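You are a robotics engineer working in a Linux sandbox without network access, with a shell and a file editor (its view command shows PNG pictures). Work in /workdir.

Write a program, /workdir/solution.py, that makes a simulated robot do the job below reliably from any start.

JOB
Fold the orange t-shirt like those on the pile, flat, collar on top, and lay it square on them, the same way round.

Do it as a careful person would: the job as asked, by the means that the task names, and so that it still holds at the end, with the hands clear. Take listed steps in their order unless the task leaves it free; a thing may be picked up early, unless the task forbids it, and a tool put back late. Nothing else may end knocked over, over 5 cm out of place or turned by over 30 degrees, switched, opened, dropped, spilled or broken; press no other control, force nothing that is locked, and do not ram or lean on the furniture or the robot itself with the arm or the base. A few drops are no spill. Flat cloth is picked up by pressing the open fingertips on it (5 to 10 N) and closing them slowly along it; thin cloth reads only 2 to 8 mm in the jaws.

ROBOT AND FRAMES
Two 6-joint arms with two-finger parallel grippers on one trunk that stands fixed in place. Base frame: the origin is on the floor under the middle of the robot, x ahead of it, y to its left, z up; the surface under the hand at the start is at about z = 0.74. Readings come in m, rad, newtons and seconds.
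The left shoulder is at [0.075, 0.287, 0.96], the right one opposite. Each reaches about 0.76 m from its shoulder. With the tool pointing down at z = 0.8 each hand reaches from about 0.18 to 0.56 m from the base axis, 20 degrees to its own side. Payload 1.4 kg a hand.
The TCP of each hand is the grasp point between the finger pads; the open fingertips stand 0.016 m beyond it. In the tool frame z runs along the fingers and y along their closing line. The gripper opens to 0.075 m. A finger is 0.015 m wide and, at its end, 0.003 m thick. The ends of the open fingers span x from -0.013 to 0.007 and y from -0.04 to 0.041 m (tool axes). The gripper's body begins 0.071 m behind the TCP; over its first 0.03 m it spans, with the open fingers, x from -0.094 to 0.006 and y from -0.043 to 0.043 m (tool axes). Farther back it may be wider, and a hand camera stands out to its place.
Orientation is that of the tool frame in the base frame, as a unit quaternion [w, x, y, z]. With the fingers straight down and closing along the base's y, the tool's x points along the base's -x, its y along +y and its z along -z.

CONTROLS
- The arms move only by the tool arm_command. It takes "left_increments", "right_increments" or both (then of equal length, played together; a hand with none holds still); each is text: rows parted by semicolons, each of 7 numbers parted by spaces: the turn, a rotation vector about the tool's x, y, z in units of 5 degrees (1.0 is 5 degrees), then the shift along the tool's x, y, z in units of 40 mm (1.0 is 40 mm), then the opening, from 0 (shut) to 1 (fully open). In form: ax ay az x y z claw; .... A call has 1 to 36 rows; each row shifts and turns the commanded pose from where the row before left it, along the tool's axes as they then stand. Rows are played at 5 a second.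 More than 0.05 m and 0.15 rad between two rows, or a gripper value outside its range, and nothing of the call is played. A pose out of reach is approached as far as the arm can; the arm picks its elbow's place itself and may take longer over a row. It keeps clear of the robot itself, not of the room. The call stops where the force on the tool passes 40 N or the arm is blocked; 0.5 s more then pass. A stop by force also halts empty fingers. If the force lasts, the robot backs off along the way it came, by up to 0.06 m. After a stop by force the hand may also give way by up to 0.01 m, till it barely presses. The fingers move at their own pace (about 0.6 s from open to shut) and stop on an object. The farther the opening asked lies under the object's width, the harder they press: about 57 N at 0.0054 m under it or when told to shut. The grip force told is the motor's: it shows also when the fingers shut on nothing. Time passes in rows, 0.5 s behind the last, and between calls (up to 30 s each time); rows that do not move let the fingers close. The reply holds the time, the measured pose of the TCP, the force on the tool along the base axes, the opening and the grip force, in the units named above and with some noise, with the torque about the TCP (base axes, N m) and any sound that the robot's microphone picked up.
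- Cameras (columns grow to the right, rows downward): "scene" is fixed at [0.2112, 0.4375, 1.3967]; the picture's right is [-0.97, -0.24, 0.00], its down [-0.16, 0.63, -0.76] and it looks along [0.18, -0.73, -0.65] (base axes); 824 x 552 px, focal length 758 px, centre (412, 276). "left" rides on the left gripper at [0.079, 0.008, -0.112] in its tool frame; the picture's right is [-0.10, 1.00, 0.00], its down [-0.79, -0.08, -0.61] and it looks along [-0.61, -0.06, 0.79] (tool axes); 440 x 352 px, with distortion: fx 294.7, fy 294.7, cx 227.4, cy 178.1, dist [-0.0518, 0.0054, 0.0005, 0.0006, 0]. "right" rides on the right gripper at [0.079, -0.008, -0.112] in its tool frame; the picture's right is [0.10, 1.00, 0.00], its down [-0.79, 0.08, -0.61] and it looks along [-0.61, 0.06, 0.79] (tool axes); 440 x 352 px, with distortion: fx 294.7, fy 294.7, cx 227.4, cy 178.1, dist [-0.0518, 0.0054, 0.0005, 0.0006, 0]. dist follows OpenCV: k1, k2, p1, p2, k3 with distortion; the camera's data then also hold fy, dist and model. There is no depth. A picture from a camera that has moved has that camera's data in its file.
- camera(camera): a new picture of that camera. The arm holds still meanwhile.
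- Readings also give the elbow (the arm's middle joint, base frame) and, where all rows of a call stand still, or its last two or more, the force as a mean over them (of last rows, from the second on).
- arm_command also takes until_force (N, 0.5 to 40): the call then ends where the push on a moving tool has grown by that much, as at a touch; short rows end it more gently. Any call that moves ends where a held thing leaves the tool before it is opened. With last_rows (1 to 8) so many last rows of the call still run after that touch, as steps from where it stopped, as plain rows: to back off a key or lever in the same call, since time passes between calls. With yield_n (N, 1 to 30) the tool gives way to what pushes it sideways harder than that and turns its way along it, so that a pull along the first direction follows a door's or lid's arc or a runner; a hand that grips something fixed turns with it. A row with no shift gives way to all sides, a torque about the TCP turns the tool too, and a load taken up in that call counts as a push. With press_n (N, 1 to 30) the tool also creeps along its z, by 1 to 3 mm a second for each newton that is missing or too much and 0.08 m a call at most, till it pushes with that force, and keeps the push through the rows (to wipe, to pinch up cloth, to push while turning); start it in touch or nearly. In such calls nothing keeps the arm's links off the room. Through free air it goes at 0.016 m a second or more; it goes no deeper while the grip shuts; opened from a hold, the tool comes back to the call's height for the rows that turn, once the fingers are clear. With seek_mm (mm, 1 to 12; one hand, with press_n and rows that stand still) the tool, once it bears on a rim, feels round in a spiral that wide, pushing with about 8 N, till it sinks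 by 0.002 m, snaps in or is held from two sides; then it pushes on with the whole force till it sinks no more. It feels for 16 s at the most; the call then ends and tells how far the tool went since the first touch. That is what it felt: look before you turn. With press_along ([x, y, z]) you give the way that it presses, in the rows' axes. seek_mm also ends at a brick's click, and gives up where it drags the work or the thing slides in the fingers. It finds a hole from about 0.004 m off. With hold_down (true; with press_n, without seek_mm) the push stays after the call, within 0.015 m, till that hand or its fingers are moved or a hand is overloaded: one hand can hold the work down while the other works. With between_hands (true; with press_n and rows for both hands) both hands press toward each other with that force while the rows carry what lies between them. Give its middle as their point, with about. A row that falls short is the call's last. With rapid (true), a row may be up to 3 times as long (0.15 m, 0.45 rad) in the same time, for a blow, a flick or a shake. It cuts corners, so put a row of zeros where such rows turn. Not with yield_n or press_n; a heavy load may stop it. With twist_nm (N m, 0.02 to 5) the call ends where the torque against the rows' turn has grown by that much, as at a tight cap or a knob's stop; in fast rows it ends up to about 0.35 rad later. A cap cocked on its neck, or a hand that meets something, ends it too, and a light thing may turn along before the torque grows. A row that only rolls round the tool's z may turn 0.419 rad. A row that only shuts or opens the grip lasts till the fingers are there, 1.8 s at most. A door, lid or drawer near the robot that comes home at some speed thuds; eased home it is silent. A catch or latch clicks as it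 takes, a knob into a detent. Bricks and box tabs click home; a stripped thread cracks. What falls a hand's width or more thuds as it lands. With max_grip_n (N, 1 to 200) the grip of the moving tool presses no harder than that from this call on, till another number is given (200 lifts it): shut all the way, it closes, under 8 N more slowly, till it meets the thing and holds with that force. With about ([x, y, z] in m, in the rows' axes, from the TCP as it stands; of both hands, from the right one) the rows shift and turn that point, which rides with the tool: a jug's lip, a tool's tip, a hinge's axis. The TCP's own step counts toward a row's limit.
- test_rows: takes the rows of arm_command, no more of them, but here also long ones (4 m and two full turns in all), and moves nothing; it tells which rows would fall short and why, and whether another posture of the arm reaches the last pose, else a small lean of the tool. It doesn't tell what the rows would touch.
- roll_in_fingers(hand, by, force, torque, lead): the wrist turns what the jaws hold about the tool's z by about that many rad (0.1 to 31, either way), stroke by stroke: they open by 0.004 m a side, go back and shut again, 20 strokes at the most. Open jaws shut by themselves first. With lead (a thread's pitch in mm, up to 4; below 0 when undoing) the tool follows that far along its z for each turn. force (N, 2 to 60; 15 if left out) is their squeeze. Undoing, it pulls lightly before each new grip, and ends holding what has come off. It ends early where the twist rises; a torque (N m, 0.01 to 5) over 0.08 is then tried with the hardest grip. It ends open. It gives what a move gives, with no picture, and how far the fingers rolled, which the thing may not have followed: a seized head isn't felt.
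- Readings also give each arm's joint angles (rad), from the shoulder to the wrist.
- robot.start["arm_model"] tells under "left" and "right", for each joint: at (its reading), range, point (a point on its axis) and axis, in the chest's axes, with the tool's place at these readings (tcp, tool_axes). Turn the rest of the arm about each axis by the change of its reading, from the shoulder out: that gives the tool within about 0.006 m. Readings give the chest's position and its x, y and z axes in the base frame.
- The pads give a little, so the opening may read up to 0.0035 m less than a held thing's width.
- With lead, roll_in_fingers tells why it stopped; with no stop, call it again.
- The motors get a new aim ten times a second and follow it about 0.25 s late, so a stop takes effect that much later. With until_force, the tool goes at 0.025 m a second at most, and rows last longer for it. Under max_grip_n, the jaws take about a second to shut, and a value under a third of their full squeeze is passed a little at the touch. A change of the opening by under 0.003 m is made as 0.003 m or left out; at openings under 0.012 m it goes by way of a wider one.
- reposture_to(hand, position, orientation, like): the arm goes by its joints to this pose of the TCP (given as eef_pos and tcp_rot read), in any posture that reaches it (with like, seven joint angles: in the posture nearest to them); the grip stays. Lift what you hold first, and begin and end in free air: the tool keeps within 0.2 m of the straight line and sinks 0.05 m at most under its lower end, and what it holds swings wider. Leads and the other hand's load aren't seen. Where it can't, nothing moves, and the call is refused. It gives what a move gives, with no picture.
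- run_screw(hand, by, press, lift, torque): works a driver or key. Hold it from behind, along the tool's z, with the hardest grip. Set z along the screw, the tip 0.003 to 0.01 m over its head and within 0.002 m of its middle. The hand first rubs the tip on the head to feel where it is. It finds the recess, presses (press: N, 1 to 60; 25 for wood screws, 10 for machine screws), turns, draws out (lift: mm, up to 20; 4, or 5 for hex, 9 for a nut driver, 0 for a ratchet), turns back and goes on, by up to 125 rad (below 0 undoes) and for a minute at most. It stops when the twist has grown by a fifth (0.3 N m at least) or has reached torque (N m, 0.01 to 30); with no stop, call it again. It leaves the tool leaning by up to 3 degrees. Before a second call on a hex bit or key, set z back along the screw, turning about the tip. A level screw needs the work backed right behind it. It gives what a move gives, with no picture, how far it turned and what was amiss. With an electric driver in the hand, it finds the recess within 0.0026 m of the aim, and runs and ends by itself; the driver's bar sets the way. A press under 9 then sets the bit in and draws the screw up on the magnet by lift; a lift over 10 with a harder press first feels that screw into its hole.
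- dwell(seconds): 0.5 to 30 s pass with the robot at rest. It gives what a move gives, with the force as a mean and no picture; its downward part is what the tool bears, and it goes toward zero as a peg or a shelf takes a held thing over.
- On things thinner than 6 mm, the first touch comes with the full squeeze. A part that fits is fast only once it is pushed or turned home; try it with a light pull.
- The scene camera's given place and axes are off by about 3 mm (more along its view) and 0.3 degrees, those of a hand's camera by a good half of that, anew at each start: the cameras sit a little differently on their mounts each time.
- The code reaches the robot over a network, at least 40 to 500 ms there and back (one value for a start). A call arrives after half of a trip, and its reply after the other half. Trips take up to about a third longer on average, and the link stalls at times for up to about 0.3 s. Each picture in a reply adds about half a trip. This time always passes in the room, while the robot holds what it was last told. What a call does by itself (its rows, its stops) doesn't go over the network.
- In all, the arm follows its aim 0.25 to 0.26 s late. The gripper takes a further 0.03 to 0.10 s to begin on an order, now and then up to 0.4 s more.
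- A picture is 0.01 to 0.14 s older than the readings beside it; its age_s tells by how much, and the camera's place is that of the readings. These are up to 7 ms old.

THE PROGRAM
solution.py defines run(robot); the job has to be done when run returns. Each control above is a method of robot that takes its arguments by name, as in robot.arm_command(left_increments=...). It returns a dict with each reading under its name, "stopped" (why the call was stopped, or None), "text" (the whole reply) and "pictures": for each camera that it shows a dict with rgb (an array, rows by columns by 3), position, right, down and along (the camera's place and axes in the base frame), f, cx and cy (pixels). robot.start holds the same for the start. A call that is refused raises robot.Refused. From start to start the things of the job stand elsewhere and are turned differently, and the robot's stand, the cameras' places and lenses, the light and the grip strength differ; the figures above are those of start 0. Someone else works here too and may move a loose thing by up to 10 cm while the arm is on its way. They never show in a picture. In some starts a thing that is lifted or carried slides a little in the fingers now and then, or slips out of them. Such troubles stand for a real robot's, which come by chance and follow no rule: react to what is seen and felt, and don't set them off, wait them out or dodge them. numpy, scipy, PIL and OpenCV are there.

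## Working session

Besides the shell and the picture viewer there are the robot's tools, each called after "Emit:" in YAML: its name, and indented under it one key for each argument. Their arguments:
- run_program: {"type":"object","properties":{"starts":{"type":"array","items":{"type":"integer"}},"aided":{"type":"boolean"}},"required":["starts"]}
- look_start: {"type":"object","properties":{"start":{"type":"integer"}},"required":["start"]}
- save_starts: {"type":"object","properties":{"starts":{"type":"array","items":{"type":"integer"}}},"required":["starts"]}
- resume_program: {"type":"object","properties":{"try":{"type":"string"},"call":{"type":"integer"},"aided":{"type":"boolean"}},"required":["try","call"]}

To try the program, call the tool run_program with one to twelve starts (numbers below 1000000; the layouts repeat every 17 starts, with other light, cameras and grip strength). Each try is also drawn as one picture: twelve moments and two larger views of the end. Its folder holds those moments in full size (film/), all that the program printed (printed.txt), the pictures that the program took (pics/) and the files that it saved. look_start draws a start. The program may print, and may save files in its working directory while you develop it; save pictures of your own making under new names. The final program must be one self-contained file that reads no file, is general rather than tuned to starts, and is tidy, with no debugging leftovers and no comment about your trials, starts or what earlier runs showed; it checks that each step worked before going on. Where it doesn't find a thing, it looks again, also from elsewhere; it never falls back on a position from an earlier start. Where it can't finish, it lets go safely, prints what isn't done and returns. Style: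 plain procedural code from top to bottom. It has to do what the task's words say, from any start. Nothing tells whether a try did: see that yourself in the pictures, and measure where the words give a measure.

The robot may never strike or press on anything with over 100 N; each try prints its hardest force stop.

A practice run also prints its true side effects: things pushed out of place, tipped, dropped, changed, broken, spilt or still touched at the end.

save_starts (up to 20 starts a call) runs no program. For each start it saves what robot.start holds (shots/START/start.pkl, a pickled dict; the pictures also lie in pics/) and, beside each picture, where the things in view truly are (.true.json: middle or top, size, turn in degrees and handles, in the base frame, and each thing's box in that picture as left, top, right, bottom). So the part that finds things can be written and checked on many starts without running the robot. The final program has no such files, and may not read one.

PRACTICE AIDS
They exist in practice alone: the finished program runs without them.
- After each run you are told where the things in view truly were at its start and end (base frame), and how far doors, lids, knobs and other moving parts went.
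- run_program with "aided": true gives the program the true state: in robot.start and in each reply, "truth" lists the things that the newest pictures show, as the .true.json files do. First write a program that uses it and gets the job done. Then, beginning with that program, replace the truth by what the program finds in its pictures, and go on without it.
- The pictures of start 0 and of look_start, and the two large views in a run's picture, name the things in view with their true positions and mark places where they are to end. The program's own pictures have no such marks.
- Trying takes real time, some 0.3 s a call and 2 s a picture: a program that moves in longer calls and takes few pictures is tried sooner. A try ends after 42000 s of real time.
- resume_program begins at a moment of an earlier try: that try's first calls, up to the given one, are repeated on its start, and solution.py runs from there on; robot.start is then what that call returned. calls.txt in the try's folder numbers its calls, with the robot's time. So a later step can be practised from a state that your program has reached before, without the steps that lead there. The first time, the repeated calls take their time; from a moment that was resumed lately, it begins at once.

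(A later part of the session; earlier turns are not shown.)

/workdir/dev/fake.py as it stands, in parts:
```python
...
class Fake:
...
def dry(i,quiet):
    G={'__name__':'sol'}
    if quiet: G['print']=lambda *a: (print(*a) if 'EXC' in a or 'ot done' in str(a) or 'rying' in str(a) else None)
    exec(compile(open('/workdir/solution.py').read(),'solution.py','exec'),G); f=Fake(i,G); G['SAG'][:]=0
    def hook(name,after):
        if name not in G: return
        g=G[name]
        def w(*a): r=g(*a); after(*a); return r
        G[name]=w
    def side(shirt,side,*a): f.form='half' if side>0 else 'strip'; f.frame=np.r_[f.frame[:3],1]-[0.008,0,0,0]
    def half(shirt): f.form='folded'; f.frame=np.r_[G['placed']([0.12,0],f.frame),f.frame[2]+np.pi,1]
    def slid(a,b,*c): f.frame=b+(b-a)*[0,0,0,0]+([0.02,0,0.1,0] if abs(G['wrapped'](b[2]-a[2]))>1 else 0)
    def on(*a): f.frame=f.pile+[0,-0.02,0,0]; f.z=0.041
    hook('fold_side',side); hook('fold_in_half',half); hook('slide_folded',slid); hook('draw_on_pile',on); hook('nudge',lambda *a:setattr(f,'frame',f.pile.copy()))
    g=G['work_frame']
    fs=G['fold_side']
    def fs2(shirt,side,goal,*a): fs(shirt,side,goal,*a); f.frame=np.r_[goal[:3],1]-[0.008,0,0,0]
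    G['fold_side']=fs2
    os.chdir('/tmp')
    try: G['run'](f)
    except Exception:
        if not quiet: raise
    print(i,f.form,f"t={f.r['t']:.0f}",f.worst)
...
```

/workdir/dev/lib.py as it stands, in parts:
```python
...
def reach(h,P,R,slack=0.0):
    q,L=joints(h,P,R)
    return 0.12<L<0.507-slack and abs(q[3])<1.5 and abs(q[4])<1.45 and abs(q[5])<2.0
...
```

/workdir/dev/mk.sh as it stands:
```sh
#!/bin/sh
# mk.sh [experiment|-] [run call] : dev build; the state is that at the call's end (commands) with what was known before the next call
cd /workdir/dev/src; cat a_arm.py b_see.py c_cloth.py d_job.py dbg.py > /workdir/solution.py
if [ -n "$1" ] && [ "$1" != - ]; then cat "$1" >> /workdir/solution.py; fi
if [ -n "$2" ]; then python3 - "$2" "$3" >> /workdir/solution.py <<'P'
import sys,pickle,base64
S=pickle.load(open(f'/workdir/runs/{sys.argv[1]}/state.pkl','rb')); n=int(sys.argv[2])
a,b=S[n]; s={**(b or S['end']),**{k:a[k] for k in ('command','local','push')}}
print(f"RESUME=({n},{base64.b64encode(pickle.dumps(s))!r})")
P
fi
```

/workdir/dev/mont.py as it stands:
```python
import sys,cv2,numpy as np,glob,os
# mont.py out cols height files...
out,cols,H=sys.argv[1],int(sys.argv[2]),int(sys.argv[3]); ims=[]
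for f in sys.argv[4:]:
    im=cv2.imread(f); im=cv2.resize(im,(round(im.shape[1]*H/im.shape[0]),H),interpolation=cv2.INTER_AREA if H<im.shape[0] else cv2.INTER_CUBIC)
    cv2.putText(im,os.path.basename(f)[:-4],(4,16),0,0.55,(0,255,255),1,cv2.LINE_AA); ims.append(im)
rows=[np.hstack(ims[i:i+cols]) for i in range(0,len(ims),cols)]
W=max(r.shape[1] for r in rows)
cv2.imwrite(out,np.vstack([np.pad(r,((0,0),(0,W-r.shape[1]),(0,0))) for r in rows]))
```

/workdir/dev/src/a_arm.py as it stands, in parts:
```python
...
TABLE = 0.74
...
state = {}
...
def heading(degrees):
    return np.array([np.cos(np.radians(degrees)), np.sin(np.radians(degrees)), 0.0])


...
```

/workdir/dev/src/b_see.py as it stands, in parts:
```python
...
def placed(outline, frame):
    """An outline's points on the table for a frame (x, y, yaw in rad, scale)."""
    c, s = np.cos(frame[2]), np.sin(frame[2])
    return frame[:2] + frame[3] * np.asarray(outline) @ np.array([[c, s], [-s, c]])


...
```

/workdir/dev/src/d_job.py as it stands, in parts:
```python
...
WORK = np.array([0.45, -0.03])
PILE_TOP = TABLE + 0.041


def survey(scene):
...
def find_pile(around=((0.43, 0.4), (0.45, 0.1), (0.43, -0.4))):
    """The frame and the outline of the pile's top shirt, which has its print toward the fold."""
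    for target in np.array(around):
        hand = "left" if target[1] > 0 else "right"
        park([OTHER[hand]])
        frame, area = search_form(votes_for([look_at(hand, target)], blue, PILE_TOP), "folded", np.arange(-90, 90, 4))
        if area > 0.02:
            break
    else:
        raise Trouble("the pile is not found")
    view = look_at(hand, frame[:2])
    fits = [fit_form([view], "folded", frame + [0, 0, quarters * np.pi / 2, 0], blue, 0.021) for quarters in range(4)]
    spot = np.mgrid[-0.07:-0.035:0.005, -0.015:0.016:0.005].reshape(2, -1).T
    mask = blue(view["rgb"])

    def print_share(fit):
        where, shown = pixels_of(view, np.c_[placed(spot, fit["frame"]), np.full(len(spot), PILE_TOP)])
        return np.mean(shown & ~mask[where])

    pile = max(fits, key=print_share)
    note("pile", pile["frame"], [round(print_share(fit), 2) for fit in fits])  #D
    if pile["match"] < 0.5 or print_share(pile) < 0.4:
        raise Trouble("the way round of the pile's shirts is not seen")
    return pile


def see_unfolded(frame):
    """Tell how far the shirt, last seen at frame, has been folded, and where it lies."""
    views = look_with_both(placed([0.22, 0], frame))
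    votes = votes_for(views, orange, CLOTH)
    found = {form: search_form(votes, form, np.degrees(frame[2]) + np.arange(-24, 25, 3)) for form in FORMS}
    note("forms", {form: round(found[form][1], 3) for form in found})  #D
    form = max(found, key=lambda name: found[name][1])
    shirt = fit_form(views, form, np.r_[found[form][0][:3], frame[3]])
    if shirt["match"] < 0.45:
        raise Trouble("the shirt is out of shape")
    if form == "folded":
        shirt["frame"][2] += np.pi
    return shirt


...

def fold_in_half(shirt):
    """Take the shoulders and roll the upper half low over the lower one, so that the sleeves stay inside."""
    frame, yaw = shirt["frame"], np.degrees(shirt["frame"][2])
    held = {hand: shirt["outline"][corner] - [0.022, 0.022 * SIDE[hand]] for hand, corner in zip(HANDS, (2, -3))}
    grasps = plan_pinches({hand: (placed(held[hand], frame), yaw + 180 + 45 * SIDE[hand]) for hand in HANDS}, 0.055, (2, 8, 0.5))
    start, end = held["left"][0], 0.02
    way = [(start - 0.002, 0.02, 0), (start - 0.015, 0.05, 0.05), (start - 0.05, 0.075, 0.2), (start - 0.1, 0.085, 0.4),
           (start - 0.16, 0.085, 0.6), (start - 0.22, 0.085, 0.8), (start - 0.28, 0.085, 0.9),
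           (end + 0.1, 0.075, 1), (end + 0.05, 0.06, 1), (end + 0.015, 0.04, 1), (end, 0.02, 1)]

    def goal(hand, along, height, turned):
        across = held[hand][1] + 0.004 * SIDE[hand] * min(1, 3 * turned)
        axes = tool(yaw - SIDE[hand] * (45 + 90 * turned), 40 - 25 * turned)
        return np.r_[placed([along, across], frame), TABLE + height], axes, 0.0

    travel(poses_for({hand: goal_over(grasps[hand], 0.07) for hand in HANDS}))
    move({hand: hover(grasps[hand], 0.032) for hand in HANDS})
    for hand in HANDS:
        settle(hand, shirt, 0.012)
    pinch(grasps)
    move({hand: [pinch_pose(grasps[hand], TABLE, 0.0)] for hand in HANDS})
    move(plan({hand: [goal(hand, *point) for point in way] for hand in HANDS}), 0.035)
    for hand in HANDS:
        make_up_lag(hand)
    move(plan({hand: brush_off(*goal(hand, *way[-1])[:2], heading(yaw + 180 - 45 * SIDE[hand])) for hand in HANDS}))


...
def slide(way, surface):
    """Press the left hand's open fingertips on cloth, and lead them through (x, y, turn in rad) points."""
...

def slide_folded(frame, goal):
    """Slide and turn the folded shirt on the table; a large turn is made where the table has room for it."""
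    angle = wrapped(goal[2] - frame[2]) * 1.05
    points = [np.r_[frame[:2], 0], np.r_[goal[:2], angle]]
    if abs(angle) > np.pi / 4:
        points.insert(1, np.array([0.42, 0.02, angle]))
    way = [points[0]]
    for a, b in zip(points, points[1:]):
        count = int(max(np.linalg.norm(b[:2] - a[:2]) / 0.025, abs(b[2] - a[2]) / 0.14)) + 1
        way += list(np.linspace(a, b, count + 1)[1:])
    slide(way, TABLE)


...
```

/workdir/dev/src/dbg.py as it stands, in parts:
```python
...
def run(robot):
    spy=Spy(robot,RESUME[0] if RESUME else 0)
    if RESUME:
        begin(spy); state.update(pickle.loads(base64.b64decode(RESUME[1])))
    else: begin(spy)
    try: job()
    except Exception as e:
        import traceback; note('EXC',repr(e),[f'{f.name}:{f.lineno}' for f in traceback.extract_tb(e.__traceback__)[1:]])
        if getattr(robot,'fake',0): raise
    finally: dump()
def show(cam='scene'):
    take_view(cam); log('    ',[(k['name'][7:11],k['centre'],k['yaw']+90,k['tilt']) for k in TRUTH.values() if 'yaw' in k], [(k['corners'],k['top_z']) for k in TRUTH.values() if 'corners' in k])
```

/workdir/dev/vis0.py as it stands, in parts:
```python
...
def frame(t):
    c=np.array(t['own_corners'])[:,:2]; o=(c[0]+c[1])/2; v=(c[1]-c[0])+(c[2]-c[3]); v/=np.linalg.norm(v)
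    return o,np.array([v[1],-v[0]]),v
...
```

```bash
cd /workdir/dev; sed -i 's/{form: round(found\[form\]\[1\], 3) for form in found}/np.array([area for _, area in found.values()])/; s/\[round(print_share(fit), 2) for fit in fits\]/np.array([print_share(fit) for fit in fits])/' src/d_job.py; ./mk.sh; time python3 fake.py
```

```text
[11] EXC ValueError('The truth value of an array with more than one element is ambiguous. Use a.any() or a.all()') ['job:909', 'survey:707', 'note:931', '<lambda>:41']
0 flat t=20 {'arms': (-0.07, 1), 'reach': (-0.014, 2), 'stand': (-0.124, 4), 'wall': (-0.148, 6)}
[11] EXC ValueError('The truth value of an array with more than one element is ambiguous. Use a.any() or a.all()') ['job:909', 'survey:707', 'note:931', '<lambda>:41']
1 flat t=20 {'arms': (-0.234, 1), 'reach': (-0.014, 2), 'stand': (-0.124, 4), 'wall': (-0.148, 6)}
[11] EXC ValueError('The truth value of an array with more than one element is ambiguous. Use a.any() or a.all()') ['job:909', 'survey:707', 'note:931', '<lambda>:41']
2 flat t=20 {'arms': (-0.171, 1), 'reach': (-0.014, 2), 'stand': (-0.124, 4), 'wall': (-0.148, 6)}
[11] EXC ValueError('The truth value of an array with more than one element is ambiguous. Use a.any() or a.all()') ['job:909', 'survey:707', 'note:931', '<lambda>:41']
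3 flat t=20 {'arms': (-0.146, 1), 'reach': (-0.014, 1), 'stand': (-0.124, 4), 'wall': (-0.148, 6)}
[11] EXC ValueError('The truth value of an array with more than one element is ambiguous. Use a.any() or a.all()') ['job:909', 'survey:707', 'note:931', '<lambda>:41']
4 flat t=20 {'arms': (-0.086, 1), 'reach': (-0.011, 1), 'stand': (-0.124, 4), 'wall': (-0.148, 6)}
[11] EXC ValueError('The truth value of an array with more than one element is ambiguous. Use a.any() or a.all()') ['job:909', 'survey:707', 'note:931', '<lambda>:41']
5 flat t=19 {'arms': (-0.196, 1), 'reach': (-0.014, 2), 'stand': (-0.122, 1), 'wall': (-0.148, 6)}
[11] EXC ValueError('The truth value of an array with more than one element is ambiguous. Use a.any() or a.all()') ['job:909', 'survey:707', 'note:931', '<lambda>:41']
6 flat t=20 {'arms': (-0.171, 1), 'reach': (-0.014, 2), 'stand': (-0.124, 4), 'wall': (-0.148, 6)}
[11] EXC ValueError('The truth value of an array with more than one element is ambiguous. Use a.any() or a.all()') ['job:909', 'survey:707', 'note:931', '<lambda>:41']
7 flat t=20 {'arms': (-0.215, 1), 'reach': (-0.014, 2), 'stand': (-0.124, 4), 'wall': (-0.148, 6)}
[11] EXC ValueError('The truth value of an array with more than one element is ambiguous. Use a.any() or a.all()') ['job:909', 'survey:707', 'note:931', '<lambda>:41']
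8 flat t=20 {'arms': (-0.147, 1), 'reach': (-0.014, 2), 'stand': (-0.124, 4), 'wall': (-0.148, 6)}
[11] EXC ValueError('The truth value of an array with more than one element is ambiguous. Use a.any() or a.all()') ['job:909', 'survey:707', 'note:931', '<lambda>:41']
9 flat t=20 {'arms': (-0.217, 1), 'reach': (-0.014, 2), 'stand': (-0.124, 4), 'wall': (-0.148, 6)}
[11] EXC ValueError('The truth value of an array with more than one element is ambiguous. Use a.any() or a.all()') ['job:909', 'survey:707', 'note:931', '<lambda>:41']
10 flat t=20 {'arms': (-0.152, 1), 'reach': (-0.014, 2), 'stand': (-0.124, 4), 'wall': (-0.148, 6)}
[11] EXC ValueError('The truth value of an array with more than one element is ambiguous. Use a.any() or a.all()') ['job:909', 'survey:707', 'note:931', '<lambda>:41']
11 flat t=20 {'arms': (-0.201, 1), 'reach': (-0.014, 2), 'stand': (-0.124, 4), 'wall': (-0.148, 6)}
[11] EXC ValueError('The truth value of an array with more than one element is ambiguous. Use a.any() or a.all()') ['job:909', 'survey:707', 'note:931', '<lambda>:41']
12 flat t=20 {'arms': (-0.205, 1), 'reach': (-0.014, 2), 'stand': (-0.124, 4), 'wall': (-0.148, 6)}
[11] EXC ValueError('The truth value of an array with more than one element is ambiguous. Use a.any() or a.all()') ['job:909', 'survey:707', 'note:931', '<lambda>:41']
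13 flat t=20 {'arms': (-0.096, 1), 'reach': (-0.014, 1), 'stand': (-0.124, 4), 'wall': (-0.148, 6)}
[11] EXC ValueError('The truth value of an array with more than one element is ambiguous. Use a.any() or a.all()') ['job:909', 'survey:707', 'note:931', '<lambda>:41']
14 flat t=19 {'arms': (-0.225, 1), 'reach': (-0.014, 2), 'stand': (-0.124, 4), 'wall': (-0.148, 6)}
[11] EXC ValueError('The truth value of an array with more than one element is ambiguous. Use a.any() or a.all()') ['job:909', 'survey:707', 'note:931', '<lambda>:41']
15 flat t=20 {'arms': (-0.182, 1), 'reach': (-0.014, 2), 'stand': (-0.124, 4), 'wall': (-0.148, 6)}
[11] EXC ValueError('The truth value of an array with more than one element is ambiguous. Use a.any() or a.all()') ['job:909', 'survey:707', 'note:931', '<lambda>:41']
16 flat t=20 {'arms': (-0.168, 1), 'reach': (-0.014, 2), 'stand': (-0.118, 1), 'wall': (-0.148, 6)}
real	0m21.019s
user	0m31.228s
sys	0m0.171s
```

```bash
cd /workdir/dev; sed -i "s/if 'EXC' in a or/if 'EXC' in str(a) or/" fake.py; time python3 fake.py 2>&1 | cut -c1-250
```

```text
0 folded t=143 {'arms': (-0.001, 63), 'reach': (-0.001, 47), 'stand': (0.012, 66), 'wall': (-0.148, 6)}
1 folded t=142 {'arms': (-0.001, 63), 'reach': (-0.001, 47), 'stand': (0.017, 66), 'wall': (-0.148, 6)}
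2 folded t=143 {'arms': (-0.001, 63), 'reach': (-0.001, 30), 'stand': (0.012, 66), 'wall': (-0.148, 6)}
3 folded t=143 {'arms': (-0.001, 63), 'reach': (0.001, 25), 'stand': (-0.001, 64), 'wall': (-0.145, 17)}
4 folded t=141 {'arms': (-0.001, 61), 'reach': (0.002, 36), 'stand': (-0.001, 62), 'wall': (-0.146, 17)}
5 folded t=141 {'arms': (-0.001, 63), 'reach': (-0.001, 47), 'stand': (0.014, 66), 'wall': (-0.148, 6)}
6 folded t=142 {'arms': (-0.001, 63), 'reach': (-0.0, 38), 'stand': (-0.001, 63), 'wall': (-0.147, 17)}
[61] EXC Trouble('out of reach: left hand at [0.16 0.08 0.79], right hand at [ 0.18 -0.15  0.79]') ['job:922', 'w:46', 'fold_in_half:844', 'plan:195']
7 strip t=118 {'arms': (-0.001, 61), 'reach': (0.002, 36), 'stand': (-0.0, 61), 'wall': (-0.148, 52)}
8 folded t=142 {'arms': (-0.001, 63), 'reach': (-0.001, 47), 'stand': (0.018, 66), 'wall': (-0.148, 6)}
[61] EXC Trouble('out of reach: left hand at [0.17 0.12 0.79], right hand at [ 0.16 -0.11  0.79]') ['job:922', 'w:46', 'fold_in_half:844', 'plan:195']
9 strip t=119 {'arms': (-0.001, 61), 'reach': (-0.001, 45), 'stand': (-0.0, 61), 'wall': (-0.148, 6)}
10 folded t=143 {'arms': (-0.001, 63), 'reach': (0.002, 38), 'stand': (-0.001, 40), 'wall': (-0.145, 17)}
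11 folded t=142 {'arms': (-0.001, 63), 'reach': (-0.001, 47), 'stand': (-0.001, 64), 'wall': (-0.148, 17)}
12 folded t=142 {'arms': (-0.001, 63), 'reach': (-0.001, 47), 'stand': (0.009, 66), 'wall': (-0.148, 6)}
13 folded t=144 {'arms': (-0.001, 63), 'reach': (0.001, 38), 'stand': (-0.001, 64), 'wall': (-0.142, 17)}
14 folded t=141 {'arms': (-0.001, 63), 'reach': (-0.0, 25), 'stand': (0.007, 66), 'wall': (-0.148, 71)}
15 folded t=140 {'arms': (-0.001, 61), 'reach': (0.001, 18), 'stand': (-0.001, 61), 'wall': (-0.147, 17)}
16 folded t=142 {'arms': (-0.001, 63), 'reach': (-0.001, 47), 'stand': (-0.001, 64), 'wall': (-0.148, 6)}
real	1m23.631s
user	1m34.669s
sys	0m0.410s
```

```bash
cd /workdir/dev; python3 - <<'E'
p='src/d_job.py'; s=open(p).read()
s=s.replace('''    show()
    fold_in_half(shirt)''','''    show()
    if abs(shirt["frame"][0] - HEM_AT) > 0.012:
        slide_strip(shirt["frame"])
        shirt = state["shirt"] = see_unfolded(shirt["frame"])
        show()
    fold_in_half(shirt)''')
s=s.replace('''def slide_folded(''','''def slide_strip(frame):
    """Slide the shirt lengthwise by its leading part, till both its hem and its shoulders are within reach."""
    far = HEM_AT - frame[0]
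    start = placed([0.3 if far > 0 else 0.14, 0], frame)
    shift = (far + 0.008 * np.sign(far)) * heading(np.degrees(frame[2]))[:2]
    slide([np.r_[start + share * shift, 0] for share in (0, 0.5, 1)], TABLE - 0.002)


def slide_folded(''')
s=s.replace('''PILE_TOP = TABLE + 0.041
''','''PILE_TOP = TABLE + 0.041
HEM_AT = 0.212
''')
open(p,'w').write(s)
p='fake.py'; s=open(p).read()
s=s.replace("hook('fold_side',side);","hook('slide_strip',lambda fr:setattr(f,'frame',np.r_[0.212,f.frame[1:]])); hook('fold_side',side);")
open(p,'w').write(s)
E
./mk.sh; python3 fake.py 2 7 8 9 13 4| cut -c1-250
```

```text
2 folded t=163 {'arms': (-0.001, 75), 'reach': (-0.001, 30), 'stand': (-0.001, 75), 'wall': (-0.148, 6)}
7 folded t=161 {'arms': (-0.001, 73), 'reach': (0.002, 36), 'stand': (0.0, 76), 'wall': (-0.148, 81)}
8 folded t=164 {'arms': (-0.001, 75), 'reach': (-0.001, 47), 'stand': (-0.001, 75), 'wall': (-0.148, 6)}
9 folded t=162 {'arms': (-0.001, 73), 'reach': (-0.001, 45), 'stand': (-0.001, 74), 'wall': (-0.148, 6)}
13 folded t=165 {'arms': (-0.001, 75), 'reach': (0.001, 38), 'stand': (-0.001, 75), 'wall': (-0.142, 17)}
4 folded t=162 {'arms': (-0.001, 73), 'reach': (0.002, 36), 'stand': (-0.001, 74), 'wall': (-0.146, 17)}
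```

Emit:
run_program:
  starts: [13,14,2,4,8,10]
  aided: true

```text
start 13: the program crashed; ended at 77 s after 40 calls; force stops 0; side effects: work tee is still touched; picture: runs/029_start13/film.png
truly, at the start (base frame, m): orange t-shirt middle [0.542, -0.135, 0.742], its own corners (two of the hem, then the upper outer ends) [[0.253, -0.266, 0.742], [0.321, 0.093, 0.743], [0.717, 0.111, 0.742], [0.615, -0.428, 0.743]], the middle of its top edge [0.762, -0.177, 0.742], 100% lying open; folded blue t-shirt middle [0.427, 0.36, 0.771], turned -117.0 degrees; folded grey t-shirt middle [0.428, 0.365, 0.75], turned -118.0 degrees
truly, at the end (base frame, m): orange t-shirt middle [0.499, -0.037, 0.744], its own corners (two of the hem, then the upper outer ends) [[0.24, -0.189, 0.742], [0.245, 0.042, 0.75], [0.62, -0.056, 0.755], [0.627, -0.281, 0.742]], the middle of its top edge [0.721, -0.006, 0.742], 82% lying open
[11] survey [ 0.289 -0.083 -0.181  0.991] [0.99, 0.98, 0.98, 0.99, 0.76]
[15] fit folded [0.422 0.365] -26.9 [-0.012 -0.007  0.002] 0.82
[15] fit folded [0.422 0.366] 62.4 [-0.03   0.011  0.001] 0.77
[15] fit folded [0.421 0.366] 152.2 [-0.012 -0.006 -0.   ] 0.81
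[15] fit folded [0.422 0.366] 242.7 [-0.03   0.01  -0.001] 0.77
[15] pile [ 0.422  0.365 -0.47   1.   ] [0.893 0.    0.    0.   ]
[19] settle right [-1. -2.] 0.99 125
[23] settle left [  0. -10.] 0.95 137
[36] forms [0.104 0.127 0.099 0.055]
[36] fit half [ 0.241 -0.004] 0.4 [ 0.004  0.001 -0.003  0.     0.    -0.     0.001  0.    -0.   ] 0.99
[39] settle left [-3. -1.] 0.99 121
[40] !! ["left hand out of reach, approached as far as the arm can: row 3 (row 3: the arm would meet the robot's body; short by 0.004 m and 0.0 rad)"]
[40] EXC Trouble('the arm fell short of its way (out of reach)') ['job:927', 'fold_side:791', 'pinch:649', 'move:257']
Traceback (most recent call last):
  File "solution.py", line 980, in run
    try: job()
         ~~~^^
  File "solution.py", line 927, in job
    fold_side(shirt, -1, shirt["frame"], half_width)
    ~~~~~~~~~^^^^^^^^^^^^^^^^^^^^^^^^^^^^^^^^^^^^^^^
  File "solution.py", line 791, in fold_side
    pinch({near: grasps[near]})
    ~~~~~^^^^^^^^^^^^^^^^^^^^^^
  File "solution.py", line 649, in pinch
    move({hand: [pinch_pose(grasp, TABLE + z) for z in (0.012, 0.003, -0.004)] for hand, grasp in feeling.items()})
    ~~~~^^^^^^^^^^^^^^^^^^^^^^^^^^^^^^^^^^^^^^^^^^^^^^^^^^^^^^^^^^^^^^^^^^^^^^^^^^^^^^^^^^^^^^^^^^^^^^^^^^^^^^^^^^^
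  File "solution.py", line 257, in move
    raise Trouble(f"the arm fell short of its way ({reply['stopped'] or 'out of reach'})")
<run_path>.Trouble: the arm fell short of its way (out of reach)

start 14: the program crashed; ended at 42 s after 19 calls; force stops 0; side effects: none; picture: runs/029_start14/film.png
truly, at the start (base frame, m): orange t-shirt middle [0.443, -0.125, 0.742], its own corners (two of the hem, then the upper outer ends) [[0.194, -0.322, 0.742], [0.173, 0.043, 0.743], [0.554, 0.157, 0.743], [0.585, -0.391, 0.743]], the middle of its top edge [0.667, -0.112, 0.742], 100% lying open; folded blue t-shirt middle [0.461, 0.351, 0.771], turned -99.0 degrees; folded grey t-shirt middle [0.462, 0.345, 0.75], turned -100.0 degrees
truly, at the end (base frame, m): orange t-shirt middle [0.443, -0.125, 0.742], its own corners (two of the hem, then the upper outer ends) [[0.194, -0.322, 0.742], [0.173, 0.043, 0.743], [0.554, 0.157, 0.743], [0.585, -0.391, 0.743]], the middle of its top edge [0.667, -0.112, 0.742], 100% lying open; folded blue t-shirt middle [0.461, 0.351, 0.771], turned -99.0 degrees; folded grey t-shirt middle [0.462, 0.345, 0.75], turned -100.0 degrees
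[11] survey [ 0.184 -0.144  0.059  0.996] [0.79, 0.98, 0.98, 0.89, 0.58]
[15] fit folded [0.472 0.349] -8.9 [-0.01  -0.004  0.001] 0.82
[15] fit folded [0.471 0.35 ] 80.2 [-0.027  0.013  0.   ] 0.75
[15] fit folded [0.471 0.349] 171.0 [-0.009 -0.003 -0.   ] 0.8
[15] fit folded [0.471 0.35 ] 260.2 [-0.027  0.012 -0.001] 0.75
[15] pile [ 0.472  0.349 -0.156  1.   ] [0.929 0.    0.    0.   ]
[19] settle right [-0. -0.] 0.0 20
[19] EXC Trouble("the shirt's edge is not under the right hand") ['job:924', 'fold_side:790', 'settle:641']
Traceback (most recent call last):
  File "solution.py", line 980, in run
    try: job()
         ~~~^^
  File "solution.py", line 924, in job
    fold_side(shirt, 1, work_frame(shirt["frame"]), half_width)
    ~~~~~~~~~^^^^^^^^^^^^^^^^^^^^^^^^^^^^^^^^^^^^^^^^^^^^^^^^^^
  File "solution.py", line 790, in fold_side
    settle(near, shirt)
    ~~~~~~^^^^^^^^^^^^^
  File "solution.py", line 641, in settle
    raise Trouble(f"the shirt's edge is not under the {hand} hand")
<run_path>.Trouble: the shirt's edge is not under the right hand

start 2: the program crashed; ended at 35 s after 19 calls; force stops 0; side effects: none; picture: runs/029_start2/film.png
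truly, at the start (base frame, m): orange t-shirt middle [0.436, -0.041, 0.742], its own corners (two of the hem, then the upper outer ends) [[0.176, -0.223, 0.742], [0.177, 0.142, 0.743], [0.563, 0.233, 0.743], [0.562, -0.316, 0.743]], the middle of its top edge [0.66, -0.042, 0.742], 100% lying open; folded blue t-shirt middle [0.388, 0.411, 0.771], turned -61.0 degrees; folded grey t-shirt middle [0.388, 0.412, 0.75], turned -63.0 degrees
truly, at the end (base frame, m): orange t-shirt middle [0.436, -0.041, 0.742], its own corners (two of the hem, then the upper outer ends) [[0.176, -0.223, 0.742], [0.177, 0.142, 0.743], [0.563, 0.233, 0.743], [0.562, -0.316, 0.743]], the middle of its top edge [0.66, -0.042, 0.742], 100% lying open; folded blue t-shirt middle [0.388, 0.411, 0.771], turned -61.0 degrees; folded grey t-shirt middle [0.388, 0.412, 0.75], turned -63.0 degrees
[11] survey [ 0.178 -0.044 -0.001  0.994] [0.99, 0.96, 0.99, 0.88, 0.51]
[15] fit folded [0.387 0.41 ] 31.9 [-0.003 -0.003  0.001] 0.82
[15] fit folded [0.386 0.409] 122.2 [-0.026  0.019 -0.001] 0.82
[15] fit folded [0.387 0.41 ] 212.1 [-0.003 -0.003 -0.   ] 0.82
[15] fit folded [0.386 0.409] 302.2 [-0.026  0.019 -0.001] 0.82
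[15] pile [0.387 0.41  0.558 1.   ] [0.75 0.   0.   0.  ]
[19] settle right [-91.  -6.] 0.96 49
[19] EXC Trouble("the shirt's edge is not under the right hand") ['job:924', 'fold_side:790', 'settle:641']
Traceback (most recent call last):
  File "solution.py", line 980, in run
    try: job()
         ~~~^^
  File "solution.py", line 924, in job
    fold_side(shirt, 1, work_frame(shirt["frame"]), half_width)
    ~~~~~~~~~^^^^^^^^^^^^^^^^^^^^^^^^^^^^^^^^^^^^^^^^^^^^^^^^^^
  File "solution.py", line 790, in fold_side
    settle(near, shirt)
    ~~~~~~^^^^^^^^^^^^^
  File "solution.py", line 641, in settle
    raise Trouble(f"the shirt's edge is not under the {hand} hand")
<run_path>.Trouble: the shirt's edge is not under the right hand

start 4: the program crashed; ended at 38 s after 20 calls; force stops 0; side effects: work tee is still touched; picture: runs/029_start4/film.png
truly, at the start (base frame, m): orange t-shirt middle [0.507, 0.004, 0.742], its own corners (two of the hem, then the upper outer ends) [[0.251, -0.184, 0.742], [0.243, 0.18, 0.743], [0.628, 0.281, 0.743], [0.64, -0.268, 0.743]], the middle of its top edge [0.731, 0.009, 0.742], 100% lying open
truly, at the end (base frame, m): orange t-shirt middle [0.507, 0.004, 0.742], its own corners (two of the hem, then the upper outer ends) [[0.251, -0.184, 0.742], [0.243, 0.18, 0.742], [0.628, 0.281, 0.742], [0.64, -0.268, 0.742]], the middle of its top edge [0.731, 0.009, 0.742], 100% lying open; folded blue t-shirt middle [0.45, 0.527, 0.771], turned -87.0 degrees; folded grey t-shirt middle [0.453, 0.53, 0.75], turned -88.0 degrees
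[11] survey [ 0.248 -0.002  0.023  0.992] [0.98, 0.99, 0.99, 0.99, 0.96]
[15] fit folded [0.441 0.53 ] -87.7 [-0.029  0.013 -0.001] 0.74
[15] fit folded [0.442 0.529] 3.7 [-0.009 -0.005  0.002] 0.78
[15] fit folded [0.441 0.53 ] 92.1 [-0.029  0.014  0.   ] 0.74
[15] fit folded [0.442 0.529] 183.1 [-0.009 -0.005 -0.   ] 0.75
[15] pile [0.442 0.529 0.065 1.   ] [0.    0.946 0.    0.   ]
[19] settle right [ 3. -4.] 0.98 131
[20] !! ["right hand out of reach, approached as far as the arm can: row 3 (row 3: the arm would meet the robot's body; short by 0.003 m and 0.0 rad)"]
[20] EXC Trouble('the arm fell short of its way (out of reach)') ['job:924', 'fold_side:791', 'pinch:649', 'move:257']
Traceback (most recent call last):
  File "solution.py", line 980, in run
    try: job()
         ~~~^^
  File "solution.py", line 924, in job
    fold_side(shirt, 1, work_frame(shirt["frame"]), half_width)
    ~~~~~~~~~^^^^^^^^^^^^^^^^^^^^^^^^^^^^^^^^^^^^^^^^^^^^^^^^^^
  File "solution.py", line 791, in fold_side
    pinch({near: grasps[near]})
    ~~~~~^^^^^^^^^^^^^^^^^^^^^^
  File "solution.py", line 649, in pinch
    move({hand: [pinch_pose(grasp, TABLE + z) for z in (0.012, 0.003, -0.004)] for hand, grasp in feeling.items()})
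    ~~~~^^^^^^^^^^^^^^^^^^^^^^^^^^^^^^^^^^^^^^^^^^^^^^^^^^^^^^^^^^^^^^^^^^^^^^^^^^^^^^^^^^^^^^^^^^^^^^^^^^^^^^^^^^^
  File "solution.py", line 257, in move
    raise Trouble(f"the arm fell short of its way ({reply['stopped'] or 'out of reach'})")
<run_path>.Trouble: the arm fell short of its way (out of reach)

start 8: the program crashed; ended at 45 s after 19 calls; force stops 0; side effects: none; picture: runs/029_start8/film.png
truly, at the start (base frame, m): orange t-shirt middle [0.452, -0.016, 0.742], its own corners (two of the hem, then the upper outer ends) [[0.175, -0.171, 0.742], [0.212, 0.192, 0.742], [0.606, 0.244, 0.742], [0.55, -0.302, 0.742]], the middle of its top edge [0.675, -0.039, 0.742], 100% lying open; folded blue t-shirt middle [0.303, 0.45, 0.771], turned -76.0 degrees; folded grey t-shirt middle [0.306, 0.458, 0.75], turned -77.0 degrees
truly, at the end (base frame, m): orange t-shirt middle [0.452, -0.016, 0.742], its own corners (two of the hem, then the upper outer ends) [[0.175, -0.171, 0.742], [0.212, 0.192, 0.742], [0.606, 0.244, 0.742], [0.55, -0.302, 0.742]], the middle of its top edge [0.675, -0.039, 0.742], 100% lying open; folded blue t-shirt middle [0.303, 0.45, 0.771], turned -76.0 degrees; folded grey t-shirt middle [0.306, 0.458, 0.75], turned -77.0 degrees
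[11] survey [ 0.196  0.008 -0.1    0.993] [0.99, 0.98, 0.99, 0.97, 0.79]
[15] fit folded [0.304 0.453] 13.8 [-0.009 -0.003  0.002] 0.85
[15] fit folded [0.303 0.453] 103.5 [-0.027  0.015 -0.   ] 0.81
[15] fit folded [0.304 0.453] 193.8 [-0.009 -0.003 -0.002] 0.83
[15] fit folded [0.303 0.453] 283.5 [-0.027  0.015 -0.001] 0.8
[15] pile [0.304 0.453 0.241 1.   ] [0.964 0.    0.    0.   ]
[19] settle right [-63.   3.] 0.79 74
[19] EXC Trouble("the shirt's edge is not under the right hand") ['job:924', 'fold_side:790', 'settle:641']
Traceback (most recent call last):
  File "solution.py", line 980, in run
    try: job()
         ~~~^^
  File "solution.py", line 924, in job
    fold_side(shirt, 1, work_frame(shirt["frame"]), half_width)
    ~~~~~~~~~^^^^^^^^^^^^^^^^^^^^^^^^^^^^^^^^^^^^^^^^^^^^^^^^^^
  File "solution.py", line 790, in fold_side
    settle(near, shirt)
    ~~~~~~^^^^^^^^^^^^^
  File "solution.py", line 641, in settle
    raise Trouble(f"the shirt's edge is not under the {hand} hand")
<run_path>.Trouble: the shirt's edge is not under the right hand

start 10: the program crashed; ended at 83 s after 41 calls; force stops 0; side effects: work tee is still touched; picture: runs/029_start10/film.png
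truly, at the start (base frame, m): orange t-shirt middle [0.523, -0.108, 0.742], its own corners (two of the hem, then the upper outer ends) [[0.249, -0.268, 0.742], [0.279, 0.095, 0.742], [0.672, 0.155, 0.743], [0.627, -0.392, 0.742]], the middle of its top edge [0.746, -0.126, 0.742], 100% lying open; folded blue t-shirt middle [0.535, 0.381, 0.771], turned -108.0 degrees; folded grey t-shirt middle [0.535, 0.38, 0.75], turned -109.0 degrees
truly, at the end (base frame, m): orange t-shirt middle [0.493, -0.027, 0.744], its own corners (two of the hem, then the upper outer ends) [[0.231, -0.177, 0.742], [0.245, 0.043, 0.753], [0.622, -0.039, 0.754], [0.618, -0.274, 0.742]], the middle of its top edge [0.715, 0.001, 0.742], 82% lying open
[11] survey [ 0.277 -0.091 -0.068  0.989] [0.98, 0.98, 0.99, 0.92, 0.85]
[15] fit folded [0.545 0.383] 70.6 [-0.029  0.013  0.001] 0.79
[15] fit folded [0.545 0.383] 161.7 [-0.01  -0.006 -0.   ] 0.83
[15] fit folded [0.545 0.383] 250.7 [-0.029  0.012 -0.001] 0.79
[15] fit folded [0.545 0.382] 341.9 [-0.01  -0.006  0.001] 0.85
[15] pile [0.545 0.382 5.967 1.   ] [0.    0.    0.    0.929]
[19] settle right [-7. -5.] 0.99 126
[23] settle left [ 4. -7.] 0.93 112
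[37] forms [0.109 0.132 0.103 0.055]
[37] fit half [0.244 0.004] -0.0 [ 0.004  0.001  0.001  0.    -0.    -0.     0.002 -0.    -0.   ] 0.89
[40] settle left [5. 5.] 0.99 129
[41] !! ["left hand out of reach, approached as far as the arm can: row 3 (row 3: the arm would meet the robot's body; short by 0.006 m and 0.0 rad)"]
[41] EXC Trouble('the arm fell short of its way (out of reach)') ['job:927', 'fold_side:791', 'pinch:649', 'move:257']
Traceback (most recent call last):
  File "solution.py", line 980, in run
    try: job()
         ~~~^^
  File "solution.py", line 927, in job
    fold_side(shirt, -1, shirt["frame"], half_width)
    ~~~~~~~~~^^^^^^^^^^^^^^^^^^^^^^^^^^^^^^^^^^^^^^^
  File "solution.py", line 791, in fold_side
    pinch({near: grasps[near]})
    ~~~~~^^^^^^^^^^^^^^^^^^^^^^
  File "solution.py", line 649, in pinch
    move({hand: [pinch_pose(grasp, TABLE + z) for z in (0.012, 0.003, -0.004)] for hand, grasp in feeling.items()})
    ~~~~^^^^^^^^^^^^^^^^^^^^^^^^^^^^^^^^^^^^^^^^^^^^^^^^^^^^^^^^^^^^^^^^^^^^^^^^^^^^^^^^^^^^^^^^^^^^^^^^^^^^^^^^^^^
  File "solution.py", line 257, in move
    raise Trouble(f"the arm fell short of its way ({reply['stopped'] or 'out of reach'})")
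<run_path>.Trouble: the arm fell short of its way (out of reach)
```

```bash
cd /workdir; sed -i "s/if getattr(robot,'fake',0): raise/if type(robot).__name__=='Fake': raise/" dev/src/dbg.py; for s in 14 2 8 4; do grep -A9 "pinch right" runs/029_start$s/log.txt | cut -c1-170| grep -v '##'; done; tail -9 runs/029_start13/log.txt | cut -c1-170; python3 dev/mont.py /tmp/m.png 4 330 runs/029_start{14,2,8,4}/pics/019_right.png runs/029_start13/pics/{023_left,028_scene,033_left,035_right}.png; ls runs/029_start13/pics | grep png | tr '\n' ' '
```

```text
   pinch right [0.188 0.018] change 0 lean -0.0 tilt 9.0
   pinch left [0.543 0.133] change 0 lean -0.0 tilt -6.0
[17] travel<fold_side t=39.7 w=35 n=14 l tip=[0.498 0.404 0.86 ] err=[-4.  0. -0.] F=[-4. -1.  0.] gap=0.0421 gf=0
[17] travel<fold_side t=39.7 w=35 n=14 r tip=[0.184 0.026 0.81 ] err=[ 0. -2.  0.] F=[-2. -2.  0.] gap=0.0421 gf=0
[18] fold_side t=41.2 w=36 n=3 r tip=[0.182 0.025 0.767] err=[-1. -2.  1.] F=[-1. -0.  0.] gap=0.0421 gf=0
[19] settle<fold_side camera {'camera': 'right'} w=37
   pinch right [0.192 0.117] change 0 lean -0.0 tilt 7.0
   pinch left [0.552 0.21 ] change 0 lean -0.0 tilt -4.0
[17] travel<fold_side t=33.5 w=31 n=17 l tip=[0.504 0.402 0.861] err=[-3.  1. -1.] F=[-4. -1.  1.] gap=0.042 gf=0
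[17] travel<fold_side t=33.5 w=31 n=17 r tip=[0.194 0.133 0.811] err=[ 4.  0. -1.] F=[-2. -4.  1.] gap=0.042 gf=0
[18] fold_side t=34.7 w=32 n=3 r tip=[0.192 0.132 0.77 ] err=[ 2. -1.  3.] F=[0. 1. 1.] gap=0.042 gf=0
[19] settle<fold_side camera {'camera': 'right'} w=33
   pinch right [0.226 0.166] change -4 lean 0.0 tilt 1.0
   pinch left [0.593 0.223] change 0 lean 0.0 tilt -13.0
[17] travel<fold_side t=42.6 w=38 n=19 l tip=[0.523 0.403 0.865] err=[-3. -1.  1.] F=[-4. -0. -0.] gap=0.0422 gf=0
[17] travel<fold_side t=42.6 w=38 n=19 r tip=[0.226 0.178 0.814] err=[-1.  1.  3.] F=[-2. -6. -0.] gap=0.0422 gf=0
[18] fold_side t=44.2 w=40 n=3 r tip=[0.224 0.176 0.769] err=[-2. -1.  3.] F=[-3. -5.  1.] gap=0.0422 gf=0
[19] settle<fold_side camera {'camera': 'right'} w=41
   pinch right [0.258 0.159] change -5 lean 1.0 tilt -4.0
   pinch left [0.615 0.26 ] change 0 lean -0.0 tilt -17.0
[17] travel<fold_side t=35.2 w=32 n=18 l tip=[0.576 0.401 0.865] err=[-2.  1.  2.] F=[-5. -1. -0.] gap=0.042 gf=0
[17] travel<fold_side t=35.2 w=32 n=18 r tip=[0.254 0.19  0.817] err=[-1.  1.  3.] F=[-3. -3. -0.] gap=0.042 gf=0
[18] fold_side t=36.3 w=33 n=3 r tip=[0.254 0.188 0.772] err=[-2. -1.  2.] F=[0. 0. 1.] gap=0.042 gf=0
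[19] settle<fold_side camera {'camera': 'right'} w=33
[20] pinch<fold_side t=37.7 w=45 n=3 r tip=[0.253 0.191 0.748] err=[-1. -3.  9.] F=[-2. -6.  5.] gap=0.042 gf=0
   pinch right [ 0.615 -0.255] change 0 lean 0.0 tilt -17.0
[37] travel<fold_side t=74.5 w=340 n=18 l tip=[ 0.255 -0.192  0.815] err=[ 0. -3.  3.] F=[-2.  4. -0.] gap=0.042 gf=0
[37] travel<fold_side t=74.5 w=340 n=18 r tip=[ 0.563 -0.402  0.861] err=[-3. -1. -1.] F=[-4.  1. -1.] gap=0.042 gf=0
[38] fold_side t=75.6 w=340 n=3 l tip=[ 0.256 -0.191  0.771] err=[ 1. -1.  3.] F=[-2.  4.  0.] gap=0.042 gf=0
[39] settle<fold_side camera {'camera': 'left'} w=341
## settle left [-3. -1.] 0.99 121
[40] pinch<fold_side t=76.9 w=346 n=3 l tip=[ 0.254 -0.184  0.748] err=[-2.  4. 12.] F=[ 3. -3. 11.] gap=0.042 gf=0
## !! ["left hand out of reach, approached as far as the arm can: row 3 (row 3: the arm would meet the robot's body; short by 0.004 m and 0.0 rad)"]
## EXC Trouble('the arm fell short of its way (out of reach)') ['job:927', 'fold_side:791', 'pinch:649', 'move:257']
000_left.png 000_right.png 000_scene.png 003_left.png 006_left.png 010_right.png 012_right.png 016_left.png 019_left.png 024_right.png 030_left.png 035_scene.png 042_left.png 046_right.png 051_left.png [ WARN:0@0.010] global loadsave.cpp:275 findDecoder imread_('runs/029_start14/pics/019_right.png'): can't open/read file: check file path/integrity
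Traceback (most recent call last):
  File "/workdir/dev/mont.py", line 5, in <module>
    im=cv2.imread(f); im=cv2.resize(im,(round(im.shape[1]*H/im.shape[0]),H),interpolation=cv2.INTER_AREA if H<im.shape[0] else cv2.INTER_CUBIC)
                                              ^^^^^^^^
AttributeError: 'NoneType' object has no attribute 'shape'
```

```bash
cd /workdir; python3 dev/mont.py /tmp/m.png 4 330 $(for s in 14 2 8 4; do ls runs/029_start$s/pics/*right.png | tail -1; done) runs/029_start13/pics/{030_left,035_scene,042_left,046_right}.png; cat runs/029_start13/pics/051_left.json | head -c 600; grep -n camera runs/029_start13/calls.txt | tr '\n' ' '; grep -n "def within_reach" -A22 runs/010_start15/solution.py
```

```text
{"position": [0.1701, -0.1938, 0.8974], "right": [-0.0956, 0.9944, -0.0445], "down": [0.7648, 0.1021, 0.6362], "along": [0.6371, 0.0269, -0.7703], "f": 294.7, "cx": 227.4, "cy": 178.1, "fy": 294.7, "dist": [-0.0518, 0.0054, 0.0005, 0.0006, 0], "model": "radial", "age_s": 0.032}3:3 4.8 s camera 5:5 7.7 s camera 8:8 13.5 s camera 10:10 16.7 s camera 13:13 24.3 s camera 15:15 25.3 s camera 19:19 34.6 s camera 23:23 41.8 s camera 27:27 48.9 s camera 32:32 61.4 s camera 35:35 67.0 s camera 39:39 75.7 s camera 134:def within_reach(hand, position, axes, gap, floor=TABLE + 0.006, other=None):
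135-    """Which of these true poses are reached, clear of the stand, the table and the other hand's pose."""
136-    angles, stretch = joints(hand, position, axes)
137-    angles = angles - state["offsets"][hand]
138-    good = (stretch > 0.19) & (stretch < 0.511) & (angles[:, 1] > -1.2)
139-    good &= (np.abs(angles[:, 3:]) < [1.51, 1.45, 2.02]).all(1)
140-    centres, radii = balls_of(hand, position[good], axes[good], gap)
141-    front, top = centres[..., 0] - STAND_FRONT, centres[..., 2] - STAND_TOP
142-    free = (np.where((front > 0) & (top > 0), np.hypot(front, top), np.maximum(front, top)) > radii).all(1)
143-    free &= np.delete(centres[..., 2] - radii > floor, FINGERTIPS, 1).all(1)
144-    if other is not None:
145-        free[free] = room_between((centres[free], radii), balls_of(OTHER[hand], *other)) > 0.018
146-    good[good] = free
147-    return good
148-
149-
150-def tcp_for(tip, axes, gap=0.0):
151-    """The TCP that puts the middle between the fingertips over tip, their lowest corner at its height."""
152-    corners = np.array([[x, y, 0.016] for x in (-0.013, 0.007) for y in (-gap / 2 - 0.002, gap / 2 + 0.002)])
153-    lever = axes @ np.array([-0.003, 0, 0.016])
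154-    lever[..., 2] = (axes[..., 2, :] @ corners.T).min(-1)
155-    return tip - lever
156-
```

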